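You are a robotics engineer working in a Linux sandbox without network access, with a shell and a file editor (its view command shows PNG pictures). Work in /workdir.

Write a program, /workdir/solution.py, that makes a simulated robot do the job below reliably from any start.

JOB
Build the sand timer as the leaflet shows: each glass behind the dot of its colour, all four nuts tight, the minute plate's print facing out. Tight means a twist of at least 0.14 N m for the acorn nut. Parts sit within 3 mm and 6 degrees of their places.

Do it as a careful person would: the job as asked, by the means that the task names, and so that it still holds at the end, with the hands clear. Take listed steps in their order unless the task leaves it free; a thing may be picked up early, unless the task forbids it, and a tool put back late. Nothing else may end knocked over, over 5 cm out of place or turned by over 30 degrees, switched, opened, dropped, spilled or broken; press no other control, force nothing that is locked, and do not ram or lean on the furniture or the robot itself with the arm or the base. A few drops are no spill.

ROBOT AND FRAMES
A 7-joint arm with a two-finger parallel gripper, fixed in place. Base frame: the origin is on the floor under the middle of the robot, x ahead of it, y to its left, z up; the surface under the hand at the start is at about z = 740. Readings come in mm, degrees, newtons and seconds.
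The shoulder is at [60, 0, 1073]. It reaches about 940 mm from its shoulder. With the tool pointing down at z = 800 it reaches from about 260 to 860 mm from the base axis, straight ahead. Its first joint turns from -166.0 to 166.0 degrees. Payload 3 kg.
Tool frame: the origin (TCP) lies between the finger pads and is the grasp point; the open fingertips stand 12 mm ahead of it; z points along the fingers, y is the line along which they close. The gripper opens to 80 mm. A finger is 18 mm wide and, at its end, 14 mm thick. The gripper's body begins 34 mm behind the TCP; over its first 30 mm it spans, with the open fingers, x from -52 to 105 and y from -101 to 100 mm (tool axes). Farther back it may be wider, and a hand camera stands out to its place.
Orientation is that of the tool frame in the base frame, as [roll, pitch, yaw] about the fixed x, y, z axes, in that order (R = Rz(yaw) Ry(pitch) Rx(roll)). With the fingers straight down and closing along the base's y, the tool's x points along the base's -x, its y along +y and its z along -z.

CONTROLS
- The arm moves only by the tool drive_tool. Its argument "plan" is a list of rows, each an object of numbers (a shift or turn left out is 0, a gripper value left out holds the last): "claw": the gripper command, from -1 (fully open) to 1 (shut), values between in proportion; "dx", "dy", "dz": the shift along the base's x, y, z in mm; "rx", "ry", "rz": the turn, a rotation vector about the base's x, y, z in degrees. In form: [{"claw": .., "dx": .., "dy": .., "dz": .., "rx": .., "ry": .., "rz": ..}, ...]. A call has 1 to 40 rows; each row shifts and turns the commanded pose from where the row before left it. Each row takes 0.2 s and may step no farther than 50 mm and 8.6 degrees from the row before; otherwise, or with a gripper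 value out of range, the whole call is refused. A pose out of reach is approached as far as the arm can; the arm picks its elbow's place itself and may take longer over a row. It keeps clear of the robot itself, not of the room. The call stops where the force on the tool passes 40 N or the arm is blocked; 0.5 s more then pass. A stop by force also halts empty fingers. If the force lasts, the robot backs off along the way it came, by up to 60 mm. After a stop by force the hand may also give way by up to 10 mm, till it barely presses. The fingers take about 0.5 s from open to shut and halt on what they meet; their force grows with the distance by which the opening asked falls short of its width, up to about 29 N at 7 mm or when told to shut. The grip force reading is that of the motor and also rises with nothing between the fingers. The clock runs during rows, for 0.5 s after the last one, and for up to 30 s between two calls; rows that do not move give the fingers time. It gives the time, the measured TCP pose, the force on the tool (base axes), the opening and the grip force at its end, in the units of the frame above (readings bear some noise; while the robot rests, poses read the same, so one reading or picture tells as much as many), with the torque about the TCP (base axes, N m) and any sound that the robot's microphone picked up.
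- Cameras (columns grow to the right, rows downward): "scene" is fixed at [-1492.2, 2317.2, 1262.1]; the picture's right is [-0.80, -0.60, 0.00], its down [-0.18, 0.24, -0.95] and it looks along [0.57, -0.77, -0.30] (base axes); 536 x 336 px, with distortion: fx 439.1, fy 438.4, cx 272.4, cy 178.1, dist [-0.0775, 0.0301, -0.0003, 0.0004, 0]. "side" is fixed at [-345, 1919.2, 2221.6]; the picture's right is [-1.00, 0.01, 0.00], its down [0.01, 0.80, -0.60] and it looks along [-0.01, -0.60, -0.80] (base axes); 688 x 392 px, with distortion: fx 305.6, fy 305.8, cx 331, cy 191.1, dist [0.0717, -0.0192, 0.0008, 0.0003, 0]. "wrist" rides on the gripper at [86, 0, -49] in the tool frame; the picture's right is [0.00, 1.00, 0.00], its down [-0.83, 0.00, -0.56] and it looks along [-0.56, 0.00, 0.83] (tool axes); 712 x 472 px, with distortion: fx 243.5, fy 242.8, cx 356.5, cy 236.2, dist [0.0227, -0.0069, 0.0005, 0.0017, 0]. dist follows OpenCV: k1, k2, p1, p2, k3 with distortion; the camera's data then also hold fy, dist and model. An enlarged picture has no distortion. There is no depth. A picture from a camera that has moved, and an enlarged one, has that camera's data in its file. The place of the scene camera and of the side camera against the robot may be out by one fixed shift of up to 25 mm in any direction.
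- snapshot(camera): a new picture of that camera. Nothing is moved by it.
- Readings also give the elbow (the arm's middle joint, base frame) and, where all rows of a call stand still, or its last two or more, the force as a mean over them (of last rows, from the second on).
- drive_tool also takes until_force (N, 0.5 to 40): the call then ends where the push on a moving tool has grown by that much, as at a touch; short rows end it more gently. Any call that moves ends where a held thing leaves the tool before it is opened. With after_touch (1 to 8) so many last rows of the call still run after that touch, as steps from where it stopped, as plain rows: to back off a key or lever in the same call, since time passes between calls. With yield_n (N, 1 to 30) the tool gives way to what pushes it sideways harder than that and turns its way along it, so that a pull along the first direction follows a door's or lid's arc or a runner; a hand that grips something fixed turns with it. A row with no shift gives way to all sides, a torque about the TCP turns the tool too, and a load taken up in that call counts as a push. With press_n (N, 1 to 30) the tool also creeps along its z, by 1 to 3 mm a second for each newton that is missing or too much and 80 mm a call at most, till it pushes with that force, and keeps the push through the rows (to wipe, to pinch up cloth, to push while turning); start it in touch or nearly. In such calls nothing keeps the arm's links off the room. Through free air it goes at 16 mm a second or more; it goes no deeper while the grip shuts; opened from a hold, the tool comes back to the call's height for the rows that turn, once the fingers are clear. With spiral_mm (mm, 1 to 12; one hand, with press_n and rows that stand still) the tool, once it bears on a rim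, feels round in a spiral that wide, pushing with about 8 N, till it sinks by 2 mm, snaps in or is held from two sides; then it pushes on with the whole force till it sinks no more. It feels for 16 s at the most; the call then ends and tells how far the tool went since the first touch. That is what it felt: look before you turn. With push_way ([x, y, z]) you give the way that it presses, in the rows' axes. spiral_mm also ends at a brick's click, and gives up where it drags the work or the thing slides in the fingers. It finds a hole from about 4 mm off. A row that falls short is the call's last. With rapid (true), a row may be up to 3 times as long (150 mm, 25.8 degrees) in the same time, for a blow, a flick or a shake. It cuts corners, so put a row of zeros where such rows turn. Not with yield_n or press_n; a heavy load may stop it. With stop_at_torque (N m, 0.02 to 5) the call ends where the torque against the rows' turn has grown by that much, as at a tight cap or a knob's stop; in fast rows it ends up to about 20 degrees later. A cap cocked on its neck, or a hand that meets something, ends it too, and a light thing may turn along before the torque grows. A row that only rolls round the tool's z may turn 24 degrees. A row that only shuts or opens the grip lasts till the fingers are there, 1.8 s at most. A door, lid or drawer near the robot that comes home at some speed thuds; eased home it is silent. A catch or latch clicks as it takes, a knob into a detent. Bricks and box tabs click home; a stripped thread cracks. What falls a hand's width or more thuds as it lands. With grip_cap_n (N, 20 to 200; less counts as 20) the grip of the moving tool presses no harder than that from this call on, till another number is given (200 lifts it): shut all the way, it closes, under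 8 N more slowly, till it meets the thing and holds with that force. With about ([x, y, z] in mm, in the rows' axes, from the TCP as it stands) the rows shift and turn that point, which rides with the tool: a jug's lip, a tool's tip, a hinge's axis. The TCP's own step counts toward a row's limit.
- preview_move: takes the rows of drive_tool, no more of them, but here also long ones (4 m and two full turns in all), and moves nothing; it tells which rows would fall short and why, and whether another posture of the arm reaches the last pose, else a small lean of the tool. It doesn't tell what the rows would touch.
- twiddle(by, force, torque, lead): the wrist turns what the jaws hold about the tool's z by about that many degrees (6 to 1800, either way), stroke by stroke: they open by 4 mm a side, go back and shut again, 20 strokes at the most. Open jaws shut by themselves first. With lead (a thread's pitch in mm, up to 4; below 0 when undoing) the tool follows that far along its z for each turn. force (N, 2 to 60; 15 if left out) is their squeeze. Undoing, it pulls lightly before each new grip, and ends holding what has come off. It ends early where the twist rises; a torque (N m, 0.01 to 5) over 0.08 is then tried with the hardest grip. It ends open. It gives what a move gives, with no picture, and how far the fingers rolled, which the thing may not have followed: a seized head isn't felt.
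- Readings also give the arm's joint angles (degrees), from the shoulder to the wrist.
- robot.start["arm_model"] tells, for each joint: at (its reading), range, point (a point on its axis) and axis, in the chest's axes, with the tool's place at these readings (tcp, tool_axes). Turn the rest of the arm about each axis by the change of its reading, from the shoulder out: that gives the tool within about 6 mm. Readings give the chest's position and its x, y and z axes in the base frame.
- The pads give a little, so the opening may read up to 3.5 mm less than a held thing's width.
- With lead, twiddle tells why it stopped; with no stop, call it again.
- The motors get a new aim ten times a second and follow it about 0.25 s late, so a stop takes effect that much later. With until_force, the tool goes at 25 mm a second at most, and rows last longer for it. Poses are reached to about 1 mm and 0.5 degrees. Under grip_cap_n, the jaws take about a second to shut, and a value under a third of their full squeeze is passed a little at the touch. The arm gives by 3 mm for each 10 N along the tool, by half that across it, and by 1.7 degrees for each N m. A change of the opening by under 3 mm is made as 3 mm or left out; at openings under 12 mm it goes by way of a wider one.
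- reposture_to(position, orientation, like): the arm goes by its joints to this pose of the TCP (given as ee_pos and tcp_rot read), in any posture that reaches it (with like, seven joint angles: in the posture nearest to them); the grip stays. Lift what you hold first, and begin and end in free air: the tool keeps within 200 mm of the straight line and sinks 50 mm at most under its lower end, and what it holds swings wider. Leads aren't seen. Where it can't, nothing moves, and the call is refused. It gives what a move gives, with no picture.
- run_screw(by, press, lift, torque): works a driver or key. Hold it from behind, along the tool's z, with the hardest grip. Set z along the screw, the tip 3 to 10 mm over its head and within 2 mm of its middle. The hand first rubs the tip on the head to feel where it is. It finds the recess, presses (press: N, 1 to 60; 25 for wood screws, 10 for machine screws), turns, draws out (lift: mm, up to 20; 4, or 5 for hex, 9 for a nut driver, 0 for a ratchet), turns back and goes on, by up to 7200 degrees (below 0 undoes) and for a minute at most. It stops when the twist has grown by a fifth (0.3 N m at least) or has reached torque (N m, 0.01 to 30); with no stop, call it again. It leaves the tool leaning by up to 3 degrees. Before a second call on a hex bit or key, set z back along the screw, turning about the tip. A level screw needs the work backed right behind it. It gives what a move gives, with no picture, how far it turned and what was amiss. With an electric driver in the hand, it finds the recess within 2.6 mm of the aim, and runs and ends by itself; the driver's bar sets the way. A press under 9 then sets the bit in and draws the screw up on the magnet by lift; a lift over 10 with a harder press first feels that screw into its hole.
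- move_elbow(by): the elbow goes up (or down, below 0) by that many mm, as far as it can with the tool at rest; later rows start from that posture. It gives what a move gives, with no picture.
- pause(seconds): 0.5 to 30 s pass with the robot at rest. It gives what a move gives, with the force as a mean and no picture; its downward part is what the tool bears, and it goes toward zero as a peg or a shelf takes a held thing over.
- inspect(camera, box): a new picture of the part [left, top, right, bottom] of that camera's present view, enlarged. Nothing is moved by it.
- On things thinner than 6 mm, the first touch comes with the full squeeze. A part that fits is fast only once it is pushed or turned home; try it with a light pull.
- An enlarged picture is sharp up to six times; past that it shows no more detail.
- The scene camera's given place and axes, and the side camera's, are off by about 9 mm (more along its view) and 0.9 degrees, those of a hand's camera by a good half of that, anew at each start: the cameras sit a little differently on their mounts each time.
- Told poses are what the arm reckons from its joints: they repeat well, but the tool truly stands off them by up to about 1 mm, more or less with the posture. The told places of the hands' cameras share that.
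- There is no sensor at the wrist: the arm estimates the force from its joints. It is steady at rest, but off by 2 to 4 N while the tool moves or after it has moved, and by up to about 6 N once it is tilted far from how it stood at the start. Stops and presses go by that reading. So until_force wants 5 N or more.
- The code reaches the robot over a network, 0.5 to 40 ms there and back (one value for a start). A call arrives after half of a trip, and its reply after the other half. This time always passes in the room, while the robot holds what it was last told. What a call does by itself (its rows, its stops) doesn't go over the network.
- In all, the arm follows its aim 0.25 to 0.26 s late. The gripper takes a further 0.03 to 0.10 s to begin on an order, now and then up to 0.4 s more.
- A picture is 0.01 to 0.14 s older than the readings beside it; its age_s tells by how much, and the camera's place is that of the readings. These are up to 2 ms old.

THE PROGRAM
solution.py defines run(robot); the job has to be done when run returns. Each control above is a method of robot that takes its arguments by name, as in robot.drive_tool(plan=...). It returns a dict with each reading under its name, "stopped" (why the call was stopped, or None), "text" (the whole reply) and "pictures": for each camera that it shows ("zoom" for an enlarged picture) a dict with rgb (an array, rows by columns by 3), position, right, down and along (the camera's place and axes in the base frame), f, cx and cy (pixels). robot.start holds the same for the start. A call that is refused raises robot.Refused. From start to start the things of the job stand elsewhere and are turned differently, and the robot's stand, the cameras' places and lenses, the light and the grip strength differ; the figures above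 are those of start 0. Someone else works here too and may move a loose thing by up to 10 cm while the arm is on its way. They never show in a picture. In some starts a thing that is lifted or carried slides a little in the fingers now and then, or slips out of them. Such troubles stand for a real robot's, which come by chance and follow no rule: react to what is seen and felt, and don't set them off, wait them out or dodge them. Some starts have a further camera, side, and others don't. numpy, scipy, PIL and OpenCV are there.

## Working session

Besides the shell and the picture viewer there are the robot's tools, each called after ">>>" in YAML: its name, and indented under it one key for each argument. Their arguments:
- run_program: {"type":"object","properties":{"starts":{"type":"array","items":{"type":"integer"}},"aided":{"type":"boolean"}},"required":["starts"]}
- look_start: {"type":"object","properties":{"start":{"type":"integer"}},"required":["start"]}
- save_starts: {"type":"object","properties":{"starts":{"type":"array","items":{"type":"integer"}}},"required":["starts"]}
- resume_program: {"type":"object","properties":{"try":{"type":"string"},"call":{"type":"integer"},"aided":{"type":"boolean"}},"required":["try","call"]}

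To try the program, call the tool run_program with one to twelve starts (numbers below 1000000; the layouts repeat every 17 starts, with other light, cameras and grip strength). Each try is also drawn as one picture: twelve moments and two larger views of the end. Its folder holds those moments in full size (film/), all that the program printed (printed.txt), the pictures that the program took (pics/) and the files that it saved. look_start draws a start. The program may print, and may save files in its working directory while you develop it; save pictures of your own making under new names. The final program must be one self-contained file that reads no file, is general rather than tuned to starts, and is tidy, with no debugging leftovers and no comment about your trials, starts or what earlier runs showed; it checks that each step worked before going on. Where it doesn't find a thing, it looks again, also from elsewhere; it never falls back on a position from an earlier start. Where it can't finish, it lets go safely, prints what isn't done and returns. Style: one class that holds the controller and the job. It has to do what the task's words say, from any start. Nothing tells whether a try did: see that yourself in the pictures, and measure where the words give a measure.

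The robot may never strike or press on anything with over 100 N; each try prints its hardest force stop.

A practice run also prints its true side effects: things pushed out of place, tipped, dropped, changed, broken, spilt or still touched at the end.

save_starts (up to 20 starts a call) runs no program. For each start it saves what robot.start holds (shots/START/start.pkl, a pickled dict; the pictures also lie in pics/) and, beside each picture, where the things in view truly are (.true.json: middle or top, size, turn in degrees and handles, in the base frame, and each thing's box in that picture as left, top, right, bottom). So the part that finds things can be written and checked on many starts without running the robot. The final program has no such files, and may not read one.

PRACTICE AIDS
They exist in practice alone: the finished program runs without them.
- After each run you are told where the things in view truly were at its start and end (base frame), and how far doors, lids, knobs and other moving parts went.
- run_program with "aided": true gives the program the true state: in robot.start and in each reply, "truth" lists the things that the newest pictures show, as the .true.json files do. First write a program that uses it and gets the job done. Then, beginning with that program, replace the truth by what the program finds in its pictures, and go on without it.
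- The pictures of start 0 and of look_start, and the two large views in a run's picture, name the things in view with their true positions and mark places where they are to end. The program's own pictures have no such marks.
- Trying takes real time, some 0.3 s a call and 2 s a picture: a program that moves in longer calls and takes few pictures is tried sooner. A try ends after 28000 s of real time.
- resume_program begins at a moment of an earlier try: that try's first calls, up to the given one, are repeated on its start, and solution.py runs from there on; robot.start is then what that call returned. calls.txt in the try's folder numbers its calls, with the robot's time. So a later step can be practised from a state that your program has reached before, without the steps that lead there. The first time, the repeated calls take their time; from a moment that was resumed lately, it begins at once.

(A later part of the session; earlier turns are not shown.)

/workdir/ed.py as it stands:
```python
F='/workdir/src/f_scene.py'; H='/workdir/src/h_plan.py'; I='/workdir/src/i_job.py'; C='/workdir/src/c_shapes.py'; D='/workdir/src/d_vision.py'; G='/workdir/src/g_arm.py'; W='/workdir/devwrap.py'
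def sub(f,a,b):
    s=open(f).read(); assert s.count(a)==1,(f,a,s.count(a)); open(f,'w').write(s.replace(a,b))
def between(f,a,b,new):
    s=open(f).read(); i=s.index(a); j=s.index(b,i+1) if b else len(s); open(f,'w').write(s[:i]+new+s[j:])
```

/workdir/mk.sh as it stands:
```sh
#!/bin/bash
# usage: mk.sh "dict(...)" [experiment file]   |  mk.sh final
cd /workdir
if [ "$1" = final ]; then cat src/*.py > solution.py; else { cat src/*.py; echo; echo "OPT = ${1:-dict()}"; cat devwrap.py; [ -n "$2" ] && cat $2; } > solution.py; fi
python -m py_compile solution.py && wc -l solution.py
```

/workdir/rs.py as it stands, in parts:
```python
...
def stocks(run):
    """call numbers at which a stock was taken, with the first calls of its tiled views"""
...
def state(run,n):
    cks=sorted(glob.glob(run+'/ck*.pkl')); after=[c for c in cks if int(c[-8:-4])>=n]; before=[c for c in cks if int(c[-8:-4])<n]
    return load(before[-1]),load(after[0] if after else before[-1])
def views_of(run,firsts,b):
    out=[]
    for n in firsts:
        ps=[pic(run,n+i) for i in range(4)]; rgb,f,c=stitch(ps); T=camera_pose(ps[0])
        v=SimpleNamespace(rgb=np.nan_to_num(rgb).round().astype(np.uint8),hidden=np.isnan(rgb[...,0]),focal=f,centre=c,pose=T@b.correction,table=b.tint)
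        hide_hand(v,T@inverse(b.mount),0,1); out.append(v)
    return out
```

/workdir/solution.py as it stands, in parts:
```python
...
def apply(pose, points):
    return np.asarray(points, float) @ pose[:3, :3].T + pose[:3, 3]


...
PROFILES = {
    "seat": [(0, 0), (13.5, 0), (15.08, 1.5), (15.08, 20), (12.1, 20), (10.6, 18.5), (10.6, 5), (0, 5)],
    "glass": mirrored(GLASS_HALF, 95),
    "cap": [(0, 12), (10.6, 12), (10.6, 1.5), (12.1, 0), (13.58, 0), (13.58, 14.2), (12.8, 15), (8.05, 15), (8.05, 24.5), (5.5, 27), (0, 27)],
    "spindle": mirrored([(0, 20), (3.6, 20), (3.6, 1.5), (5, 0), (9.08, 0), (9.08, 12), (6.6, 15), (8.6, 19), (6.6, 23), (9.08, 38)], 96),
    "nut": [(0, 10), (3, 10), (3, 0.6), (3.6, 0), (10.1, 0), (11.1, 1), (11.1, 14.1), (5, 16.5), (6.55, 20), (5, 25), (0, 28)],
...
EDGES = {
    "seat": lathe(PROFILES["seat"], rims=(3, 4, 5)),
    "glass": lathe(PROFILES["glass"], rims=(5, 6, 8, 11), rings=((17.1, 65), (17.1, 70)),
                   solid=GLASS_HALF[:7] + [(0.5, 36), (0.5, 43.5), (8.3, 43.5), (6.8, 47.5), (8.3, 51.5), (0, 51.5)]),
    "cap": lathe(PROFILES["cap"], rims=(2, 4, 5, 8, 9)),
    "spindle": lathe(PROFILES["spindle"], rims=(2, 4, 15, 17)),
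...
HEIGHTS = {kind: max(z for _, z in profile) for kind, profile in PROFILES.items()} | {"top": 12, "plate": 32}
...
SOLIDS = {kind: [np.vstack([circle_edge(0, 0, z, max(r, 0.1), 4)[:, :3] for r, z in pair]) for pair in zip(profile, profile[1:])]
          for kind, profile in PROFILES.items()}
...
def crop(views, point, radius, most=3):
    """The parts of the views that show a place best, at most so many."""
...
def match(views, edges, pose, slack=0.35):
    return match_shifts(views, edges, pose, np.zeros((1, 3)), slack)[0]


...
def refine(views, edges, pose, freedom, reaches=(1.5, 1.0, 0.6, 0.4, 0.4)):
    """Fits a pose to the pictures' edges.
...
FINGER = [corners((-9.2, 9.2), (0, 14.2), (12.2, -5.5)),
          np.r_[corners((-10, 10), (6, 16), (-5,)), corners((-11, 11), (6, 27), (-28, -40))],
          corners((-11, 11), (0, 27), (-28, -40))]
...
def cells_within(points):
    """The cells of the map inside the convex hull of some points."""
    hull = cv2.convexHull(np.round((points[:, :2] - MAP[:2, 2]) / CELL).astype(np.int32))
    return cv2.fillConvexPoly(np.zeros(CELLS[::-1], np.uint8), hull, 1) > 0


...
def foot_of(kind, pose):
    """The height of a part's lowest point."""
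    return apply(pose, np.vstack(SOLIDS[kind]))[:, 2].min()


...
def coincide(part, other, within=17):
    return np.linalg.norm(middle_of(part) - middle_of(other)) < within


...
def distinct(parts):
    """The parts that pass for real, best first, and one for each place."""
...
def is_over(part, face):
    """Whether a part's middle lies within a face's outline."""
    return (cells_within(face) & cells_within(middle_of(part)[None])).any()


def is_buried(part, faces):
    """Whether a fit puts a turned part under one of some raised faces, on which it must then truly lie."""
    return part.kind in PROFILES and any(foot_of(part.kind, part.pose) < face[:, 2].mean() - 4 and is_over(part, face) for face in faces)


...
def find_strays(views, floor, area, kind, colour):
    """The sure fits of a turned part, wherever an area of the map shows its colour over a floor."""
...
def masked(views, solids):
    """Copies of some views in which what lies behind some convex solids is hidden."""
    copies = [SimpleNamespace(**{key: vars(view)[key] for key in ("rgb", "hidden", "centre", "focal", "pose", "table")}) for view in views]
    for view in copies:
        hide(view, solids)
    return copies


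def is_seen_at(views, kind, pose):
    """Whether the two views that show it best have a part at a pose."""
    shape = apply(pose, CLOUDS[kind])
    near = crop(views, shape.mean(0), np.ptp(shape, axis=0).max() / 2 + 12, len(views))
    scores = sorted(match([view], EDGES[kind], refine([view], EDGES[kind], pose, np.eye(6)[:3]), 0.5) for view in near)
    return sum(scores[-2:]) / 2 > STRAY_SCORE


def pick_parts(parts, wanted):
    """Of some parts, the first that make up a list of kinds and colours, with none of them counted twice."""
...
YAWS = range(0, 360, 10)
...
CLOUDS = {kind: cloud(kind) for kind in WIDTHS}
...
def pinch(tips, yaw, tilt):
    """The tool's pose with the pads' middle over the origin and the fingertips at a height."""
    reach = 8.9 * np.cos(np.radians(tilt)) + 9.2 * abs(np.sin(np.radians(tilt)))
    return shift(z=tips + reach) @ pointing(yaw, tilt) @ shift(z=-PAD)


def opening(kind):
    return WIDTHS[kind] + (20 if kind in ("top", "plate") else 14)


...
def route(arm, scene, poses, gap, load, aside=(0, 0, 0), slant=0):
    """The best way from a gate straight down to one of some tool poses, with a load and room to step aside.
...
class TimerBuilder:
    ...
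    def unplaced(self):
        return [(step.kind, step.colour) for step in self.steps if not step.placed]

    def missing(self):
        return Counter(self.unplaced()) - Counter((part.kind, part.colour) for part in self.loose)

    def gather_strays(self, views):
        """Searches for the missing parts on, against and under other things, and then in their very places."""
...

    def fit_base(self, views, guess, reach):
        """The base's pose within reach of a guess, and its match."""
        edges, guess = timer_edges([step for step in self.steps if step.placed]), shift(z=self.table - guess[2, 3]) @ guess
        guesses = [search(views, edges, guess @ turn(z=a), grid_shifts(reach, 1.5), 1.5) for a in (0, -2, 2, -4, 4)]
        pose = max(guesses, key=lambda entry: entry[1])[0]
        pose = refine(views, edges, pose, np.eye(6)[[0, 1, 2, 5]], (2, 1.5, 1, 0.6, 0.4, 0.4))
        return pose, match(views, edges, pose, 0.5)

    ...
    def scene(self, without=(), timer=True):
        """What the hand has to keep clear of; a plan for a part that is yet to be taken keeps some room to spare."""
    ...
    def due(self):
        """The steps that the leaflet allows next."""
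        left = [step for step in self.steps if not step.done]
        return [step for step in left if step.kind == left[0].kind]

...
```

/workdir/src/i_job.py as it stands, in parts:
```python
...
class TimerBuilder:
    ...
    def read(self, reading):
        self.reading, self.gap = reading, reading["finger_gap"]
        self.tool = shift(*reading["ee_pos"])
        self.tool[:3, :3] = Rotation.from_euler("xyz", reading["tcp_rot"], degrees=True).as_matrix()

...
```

```bash
cd /workdir; cat v/b.txt; cat runs/041*/log.txt | cut -c1-170 | grep -v -E "seat|glass|cap"
```

```text
243 748 spindle 145 108.4 s
    0.90 [ 818.5 -316.7  797.7] [0.0, 0.0, 1.0]
    0.90 [ 818.5 -316.6  797.7] [0.0, 0.0, 1.0]
    0.88 [ 813.8 -256.8  797.6] [0.0, 0.0, 1.0]
    0.88 [ 813.8 -256.8  797.6] [0.0, 0.0, 1.0]
    0.88 [ 809.3 -196.8  797.6] [0.0, 0.0, 1.0]
243 172 True Counter() []
   spindle [ 819.4 -317.8  795.9] 0.86 ([0.16, -0.06, -0.98], 32, -6)
   spindle [ 809.9 -197.4  795.9] 0.83 ([0.0, 0.0, -1.0], 32, -3)
   spindle [ 814.5 -257.6  795.9] 0.81 ([0.16, 0.06, -0.98], 32, -2)
   spindle [655.2  23.6 810.8] 0.78 ([0.0, 0.0, -1.0], 32, -4)
 634  846.8   grip 0 -> 0.0 26.6
 670  869.4   base score 0.90 d [ 0.2  1.  -0.5 -0.1] TRUE-est [ 0.2  0.9 -0.1] yaw -99.0 tilt 0
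 670  869.4 STOCK False base [657.6  35.3 739.6] -98.6 corr [-2.3  0.3 -6.4  0.1  0.2  0.3] leaflet True
 670  869.4       plate ivory [763.2  69.6 760.9] 0.88 
 700  902.5 STOCK True base [657.6  35.3 739.6] -98.6 corr [-2.3  0.3 -6.4  0.1  0.2  0.3] leaflet True
 700  902.5       plate ivory [763.2  69.9 760.9] 0.93 
 700  902.5       nut yellow [591.6   3.6 774.3] 0.72 LYING
 700  902.5 -- cpu 32.6
 700  902.5 TAKE nut yellow [591.6   3.6 774.3] LYING tilt [-25.   0.] merit -17
 704  933.0   sight nut match 0.88 d [-0.4 -0.7  0.   0.4  0.5 -1.9] TRUE-est [172.2  68.4 -13.1] yaw -86.0 tilt 0
 706  934.5   sight nut match 0.89 d [-0.7  0.6  0.   0.   0.   1.4] TRUE-est [172.6  67.6 -13.1] yaw -86.0 tilt 0
 708  940.3   feel False short by [ 0.1  0.8 -1. ] [ 0.1 -0.   0.1] F [-0.2, -0.3, 1.4]
 709  941.2   grip 0 -> 25.1 33.7
 710  942.9 -- cpu 4.6
 710  942.9 SET DOWN nut
 711  942.9   held nut match 0.39 -> 0.45 d [ 0.1  0.5  0.   0.  -0.  -0. ] free 0.45 [0.2 0.3 0. ] TRUE-est [195.1  65.  -62.4] yaw -86.0 tilt 0
 711  942.9   path [72, 50, 50, 50, 50, 50, 50, 50, 50, 50, 50, 50, 50, 50, 50, 50, 50, 50, 50, 50, 50, 50, 50, 50, 50, 50, 50, 50, 50, 50, 50, 50, 50, 25] cpu 0.1
 713  952.0   carried in 9.1 joints off [  -6.4    8.4  -16.3   10.  -174.6  -43.   153.2] err [-1.7  0.8 -1.   0.1  0.   0. ]
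 714  953.5   feel False short by [-1.5  0.  -0.4] [ 0.1 -0.1  0.1] F [-1.3, -0.2, -0.2]
 715  955.2    drive_tool pos [291.0, 338.6, 758.8] F [-0.9, -1.2, 1.1] gap 25.1 stopped in row 6: the force on the tool changed by as much as was aske []
 715  955.2   feel True short by [-1.3  0.  -5. ] [ 0.1 -0.1 -0. ] F [-0.9, -1.2, 1.1]
 716  956.1   grip 33.1 -> 33.1 0.1
 717  957.6   at [290.5 339.9 752. ] False
 717  957.6 -- cpu 1.0
 718  961.2 TAKE nut yellow [290.5 339.9 752. ] LYING tilt [50.  0.] merit -8
 721  968.4   sight nut match 0.87 d [ 5.5 -1.7  0.   0.  -0.  12.8] TRUE-est [ 469.2 -269.4    9. ] yaw -86.0 tilt 0
 723  970.6   sight nut match 0.88 d [ 0.5 -0.4  0.  -0.   0.   0.1] TRUE-est [ 468.7 -269.     9. ] yaw -86.0 tilt 0
 725  973.7   feel False short by [ 0.3  0.7 -0. ] [ 0.1  0.2 -0.1] F [0.6, 0.2, 3.1]
 726  974.6   grip 0 -> 21.3 33.8
 727  975.7 -- cpu 2.3
 727  975.7 SET DOWN nut
 728  975.7   held nut match 0.91 -> 0.93 d [-0.3  0.2  0.3 -0.2 -0.   0.2] free 0.93 [-0.1  0.   0.1] TRUE-est [ 468.6 -268.9  -10. ] yaw -86.0 tilt 0
 728  975.7   path [50, 50, 50, 51, 51, 51, 51, 50, 50, 50, 50, 50, 50, 50, 25] cpu 0.0
 730  981.3   carried in 5.6 joints off [-4.1  0.1  2.4  1.6 -9.9 -1.1  8.1] err [-0.2  0.8  0.4 -0.  -0.1 -0. ]
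 731  982.8   feel False short by [-0.6  0.9  0.3] [-0.  -0.2  0.1] F [-0.1, -1.2, 1.0]
 732  984.3    drive_tool pos [290.2, 332.8, 757.5] F [-0.3, -0.8, 1.1] gap 21.3 stopped in row 5: the force on the tool changed by as much as was aske []
 732  984.3   feel True short by [-0.8  1.  -4.3] [ 0.1 -0.2  0.1] F [-0.3, -0.8, 1.1]
 733  985.2   grip 32 -> 32.1 0.1
 734  986.7   at [290.1 338.9 754.2] True
 734  986.7 -- cpu 0.7
 735  989.0 TAKE nut yellow [290.1 338.9 754.2] upright tilt [0. 0.] merit -2
 738  991.8   sight nut match 0.97 d [-0.2 -8.6 -0.3  0.   0.   0. ] TRUE-est [ 473.1 -259.4    7.1] yaw -86.0 tilt 0
 740  993.6   sight nut match 0.96 d [-0.1  0.5  0.   0.   0.   0. ] TRUE-est [ 473.2 -259.8    7.1] yaw -86.0 tilt 0
 742  996.3   feel False short by [ 0.4 -0.1  0.2] [0.1 0.  0.1] F [-0.3, -0.7, 1.9]
 743  997.2   grip 0 -> 20.7 34.5
 744  998.3 -- cpu 0.7
 744  998.3 would install
 744  998.3 -- cpu 0.1
```

```bash
cd /workdir; cat > t60.py <<'E'
from rs import *
for run in ('runs/040_start244','runs/039_start218','runs/039_start226'):
  for n,firsts in stocks(run)[1:][::3]:
    b=state(run,n)[0]
    if b.base is None: continue
    views=views_of(run,firsts,b); out=[]
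    for s in b.steps:
        if s.kind in ('nut','plate'): continue
        pose=b.base@s.pose; kind=s.kind
        shape = apply(pose, CLOUDS[kind]); near = crop(views, shape.mean(0), np.ptp(shape, axis=0).max() / 2 + 12, len(views))
        sc=sorted(match([view], EDGES[kind], refine([view], EDGES[kind], pose, np.eye(6)[:3]), 0.5) for view in near)
        out.append('%s%s%.2f'%(kind[:2],'+' if s.placed else '-',sum(sc[-2:])/2))
    print(run[-3:],n,' '.join(out))
E
python t60.py; ./mk.sh final; python - <<'E'
import ast,collections,re
src=open('/workdir/solution.py').read(); t=ast.parse(src)
names=collections.Counter(re.findall(r'[A-Za-z_]\w*',src))
defs=[n.name for n in ast.walk(t) if isinstance(n,(ast.FunctionDef,ast.ClassDef))]+[x.id for n in t.body if isinstance(n,ast.Assign) for x in ast.walk(n) if isinstance(x,ast.Name) and isinstance(x.ctx,ast.Store)]
print([d for d in defs if names[d]<2], sum(isinstance(n,ast.ClassDef) for n in ast.walk(t)), max(map(len,src.split('\n'))))
E
python -m pyflakes solution.py 2>&1 | head; diff <(cat src_v9/i_job.py) src/i_job.py
```

```text
244 112 se-0.32 se-0.29 se-0.32 gl-0.16 gl-0.10 gl-0.14 ca-0.19 ca-0.16 ca-0.12 sp-0.13 sp-0.03 sp-0.29 sp-0.05 to-0.20
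244 222 se-0.53 se-0.41 se-0.39 gl-0.17 gl-0.13 gl-0.16 ca-0.24 ca-0.29 ca-0.19 sp-0.17 sp-0.14 sp-0.17 sp-0.13 to-0.22
244 404 se-0.34 se-0.34 se-0.31 gl-0.12 gl-0.12 gl-0.16 ca-0.18 ca-0.12 ca-0.12 sp-0.11 sp+0.88 sp+0.83 sp+0.87 to-0.18
244 540 se-0.13 se-0.13 se-0.16 gl-0.12 gl-0.13 gl-0.16 ca-0.20 ca-0.18 ca-0.13 sp-0.12 sp+0.74 sp+0.58 sp+0.68 to+0.92
244 674 se-0.14 se-0.12 se-0.11 gl-0.09 gl-0.12 gl-0.10 ca-0.13 ca-0.13 ca-0.13 sp-0.16 sp+0.66 sp+0.51 sp+0.65 to+0.91
244 816 se-0.16 se-0.16 se-0.17 gl-0.14 gl-0.14 gl-0.17 ca-0.18 ca-0.18 ca-0.16 sp-0.17 sp+0.63 sp+0.61 sp+0.65 to+0.91
218 351 se+0.30 se+0.26 se+0.32 gl+0.59 gl+0.68 gl+0.62 ca+0.79 ca+0.85 ca+0.87 sp-0.20 sp+0.87 sp-0.22 sp-0.14 to-0.32
218 745 se+0.32 se+0.31 se+0.31 gl+0.56 gl+0.53 gl+0.65 ca+0.29 ca+0.28 ca+0.27 sp+0.50 sp+0.75 sp+0.53 sp+0.71 to+0.81
2277 solution.py
['__init__'] 1 142
python3.13: No module named pyflakes
48,49c48,49
<         self.base = self.leaflet = self.held = self.walls = self.area = self.fixtures = self.last_plate = None
<         self.surveyed, self.loose, self.pegs = False, [], []
---
>         self.base = self.leaflet = self.board = self.walls = self.area = self.fixtures = self.held = self.last_plate = None
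>         self.surveyed, self.loose, self.pegs, self.bumps, self.troubles = False, [], [], [], Counter()
193c193
<         close = self.tour(stations, lambda: self.look(apply(base, BASE_CLOUD[BASE_CLOUD[:, 2] == DECK]), 8))
---
>         close = self.tour(stations, lambda: self.look(apply(base, DECK_CLOUD), 8))
215c215
<             self.take_stock(views + self.panorama([-15, 15], [40, 13, -12]), self.loose)
---
>             self.take_stock(views + self.panorama([-15, 15], [40, 13, -12]), again=True)
218,219c218,219
<     def take_stock(self, views, known=()):
<         """Maps the table from some views, with any known parts that they miss, and tells whether all parts were found."""
---
>     def take_stock(self, views, again=False):
>         """Maps the table from some views, and tells whether all parts were found; a second search goes further."""
231c231
<         wanted = [(step.kind, step.colour) for step in self.steps if not step.placed]
---
>         wanted = self.unplaced()
233c233,237
<         self.loose = pick_parts([*found, *filter(None, [plate]), *known], wanted)
---
>         found += [plate] * bool(plate) + self.loose * again
>         faces = self.faces(found)
>         self.loose = pick_parts([part for part in found if not is_buried(part, faces)], wanted)
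>         if again:
>             self.gather_strays(views)
235,237c239,274
<                       if part.kind == "spindle" and is_upright(part) and part.pose[2, 3] > self.table + 4]
<         self.fixtures = find_fixtures(area & ~bare, self.loose, self.table)
<         return len(self.loose) == len(wanted) and self.leaflet is not None
---
>                       if part.kind == "spindle" and is_upright(part) and 4 < part.pose[2, 3] - self.table < 10]
>         if self.board is None and self.pegs:
>             self.board = find_board(self.pegs, ~bare, self.table)
>         self.fixtures = find_fixtures(area & ~bare, self.loose, self.board, self.table)
>         return len(self.loose) == len(self.unplaced()) and self.leaflet is not None
> 
>     def faces(self, parts):
>         """Points over each raised face on which a dropped part may come to lie: the base's, the top's and the board's."""
>         tops = [part.pose for part in parts if part.kind == "top"][:1]
>         tops += [self.base @ step.pose for step in self.steps if step.placed and step.kind == "top"]
>         boards = [] if self.board is None else [apply(self.board, corners((-125, 125), (-22, 127), (0,)))]
>         return [apply(self.base, DECK_CLOUD)] + [apply(pose, CLOUDS["top"]) for pose in tops] + boards
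> 
>     def unplaced(self):
>         return [(step.kind, step.colour) for step in self.steps if not step.placed]
> 
>     def missing(self):
>         return Counter(self.unplaced()) - Counter((part.kind, part.colour) for part in self.loose)
> 
>     def gather_strays(self, views):
>         """Searches for the missing parts on, against and under other things, and then in their very places."""
>         roof = [apply(self.base @ step.pose, solid) for step in self.steps if step.placed and step.kind == "top" for solid in SOLIDS["top"]]
>         floors = [(masked(views, roof), self.table + 8, self.area)]
>         if roof:
>             floors.append((views, np.max(roof, (0, 1))[2], cells_within(np.vstack(roof))))
>         strays = [part for want in self.missing() if want[0] in PROFILES for floor in floors for part in find_strays(*floor, *want)]
>         places = [SimpleNamespace(kind=step.kind, pose=self.base @ step.pose) for step in self.steps if step.placed or step.kind != "nut"]
>         strays = [part for part in distinct(strays) if not any(coincide(part, place, 8) for place in places)]
>         self.loose = pick_parts(self.loose + strays, self.unplaced())
>         for step in self.due():
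>             place = self.base @ step.pose
>             if (step.kind, step.colour) in self.missing() and step.kind not in ("nut", "plate") and not step.placed \
>                     and is_seen_at(views, step.kind, place):
>                 stations = [place @ pinch(HEIGHTS[step.kind] + 25, yaw, 0) for yaw in YAWS]
>                 step.way = route(self.arm, self.scene(), stations, opening(step.kind), FINGER[0])
>                 step.placed = bool(step.way)
259,260c296
<         shapes = [BASE_CLOUD[BASE_CLOUD[:, 2] == DECK]] + [apply(step.pose, CLOUDS["top"]) for step in self.steps
<                                                            if step.placed and step.kind == "top"]
---
>         shapes = [DECK_CLOUD] + [apply(step.pose, CLOUDS["top"]) for step in self.steps if step.placed and step.kind == "top"]
318,319c354,355
<         clouds = [self.fixtures, *self.pegs] + [apply(part.pose, CLOUDS[part.kind]) for part in self.loose
<                                                 if all(part is not other for other in without)]
---
>         clouds = [self.fixtures, *self.pegs, *self.bumps]
>         clouds += [apply(part.pose, CLOUDS[part.kind]) for part in self.loose if all(part is not other for other in without)]
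371c407
<     def plan_moving(self, part, without=()):
---
>     def plan_moving(self, part, without=(), slant=0):
380c416
<             for groups, gap in (grasps(part), gap), (snatches(part), 80 if HEIGHTS[part.kind] > 50 else 50):
---
>             for groups, gap in [(grasps(part), gap)] + snatches(part):
382c418
<         plans = (transfer(self.arm, scene, part, groups, gap, lambda hold: poses) for groups, gap, poses in options)
---
>         plans = (transfer(self.arm, scene, part, groups, gap, lambda hold: poses, slant) for groups, gap, poses in options)
414a451,455
>     def plan_fishing(self):
>         """A way to reach in at a slant for a part that has fallen onto the base."""
>         fallen = [part for part in self.wanted() if part.kind in PROFILES and is_over(part, apply(self.base, DECK_CLOUD))]
>         return next(filter(None, (self.plan_moving(part, slant=55) for part in fallen)), None)
> 
463a505,506
>         if way.slant:
>             self.move(backed(way.pose, way.slant, 22))
470c513
<             self.move(shift(z=22) @ part.pose @ grasp)
---
>             self.move(backed(part.pose @ grasp, way.slant, 22))
473c516
<             self.move(shift(z=14) @ part.pose @ grasp, step=10)
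---
>             self.move(backed(part.pose @ grasp, way.slant, 14), step=10)
476,477c519,523
<             self.surveyed = False
<             raise RuntimeError(f"the hand met something at the {part.kind}")
---
>             trouble, self.surveyed = f"the hand met something at the {part.kind}", False
>             if self.troubles[trouble]:
>                 self.bumps.append(apply(self.tool, corners((0,), (-way.gap / 2 - 10, way.gap / 2 + 10), (12,))))
>             self.move(backed(self.aim, way.slant, 0), step=12)
>             raise RuntimeError(trouble)
484c530
<             self.move(shift(*aside) @ self.aim)
---
>             self.move(backed(shift(*aside) @ self.aim, way.slant, 0), step=12)
490c536
<         self.move(shift(z=45 if part.kind == "spindle" else 20) @ self.aim, step=12)
---
>         self.move(backed(self.aim, way.slant, 45 if part.kind == "spindle" else 20), step=12)
741c787
<         if way := self.plan_next() or self.plan_clearing():
---
>         if way := self.plan_next() or self.plan_fishing() or self.plan_clearing():
760a807
>             self.troubles[str(trouble).split(":")[0]] += 1
765,766c812,813
<         moves = troubles = 0
<         while self.due() and moves < 24 and troubles < 7:
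---
>         moves = 0
>         while self.due() and moves < 48 and max(self.troubles.values(), default=0) < 6:
768c815
<             troubles += not self.attempt(self.advance)
---
>             self.attempt(self.advance)
771c818
<                 moves = troubles = 0
---
>                 moves, self.troubles, self.bumps = 0, Counter(), []
```

```bash
cd /workdir; python - <<'E'
from ed import *
between(I,'    def gather_strays','    def fit_base','''    def gather_strays(self, views):
        """Searches for the missing parts on, against and under other things, and then in their very places."""
        tops = [self.base @ step.pose for step in self.steps if step.placed and step.kind == "top"]
        roof = [apply(pose, solid) for pose in tops for solid in SOLIDS["top"]]
        floors = [(masked(views, roof), self.table + 8, self.area)]
        floors += [(views, pose[2, 3] + HEIGHTS["top"], cells_within(np.vstack(roof))) for pose in tops]
        strays = [part for kind, colour in self.missing() if kind in PROFILES
                  for floor in floors for part in find_strays(*floor, kind, colour)]
        places = [SimpleNamespace(kind=step.kind, pose=self.base @ step.pose)
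                  for step in self.steps if step.placed or step.kind != "nut"]
        strays = [part for part in distinct(strays) if not any(coincide(part, place, 8) for place in places)]
        self.loose = pick_parts(self.loose + strays, self.unplaced())
        for step in self.due():
            place, lost = self.base @ step.pose, not step.placed and (step.kind, step.colour) in self.missing()
            if lost and step.kind not in ("nut", "plate") and is_seen_at(views, step.kind, place):
                stations = [place @ pinch(HEIGHTS[step.kind] + 25, yaw, 0) for yaw in YAWS]
                step.way = route(self.arm, self.scene(), stations, opening(step.kind), FINGER[0])
                step.placed = bool(step.way)

''')
sub(F,'''    copies = [SimpleNamespace(**{key: vars(view)[key] for key in ("rgb", "hidden", "centre", "focal", "pose", "table")}) for view in views]
''','''    keys = "rgb", "hidden", "centre", "focal", "pose", "table"
    copies = [SimpleNamespace(**{key: vars(view)[key] for key in keys}) for view in views]
''')
sub(F,'''    return part.kind in PROFILES and any(foot_of(part.kind, part.pose) < face[:, 2].mean() - 4 and is_over(part, face) for face in faces)''',
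'''    foot = foot_of(part.kind, part.pose)
    return part.kind in PROFILES and any(foot < face[:, 2].mean() - 4 and is_over(part, face) for face in faces)''')
E
OMP_NUM_THREADS=1 python t59.py 233 -1 | tail -3; ./mk.sh final; cp -r src src_v10; cp solution.py v/final_v10.py; grep -c "^class " solution.py; grep -n -E "pickle|open\(|truth|OPT" solution.py
```

```text
    0.40 [588.9 -18.7 882.6] [-0.57, -0.82, 0.05]
233 934 True Counter() []
   nut [575.3 -66.  777. ] 0.73 ([0.71, 0.41, -0.57], 36, -25)
2280 solution.py
1
```

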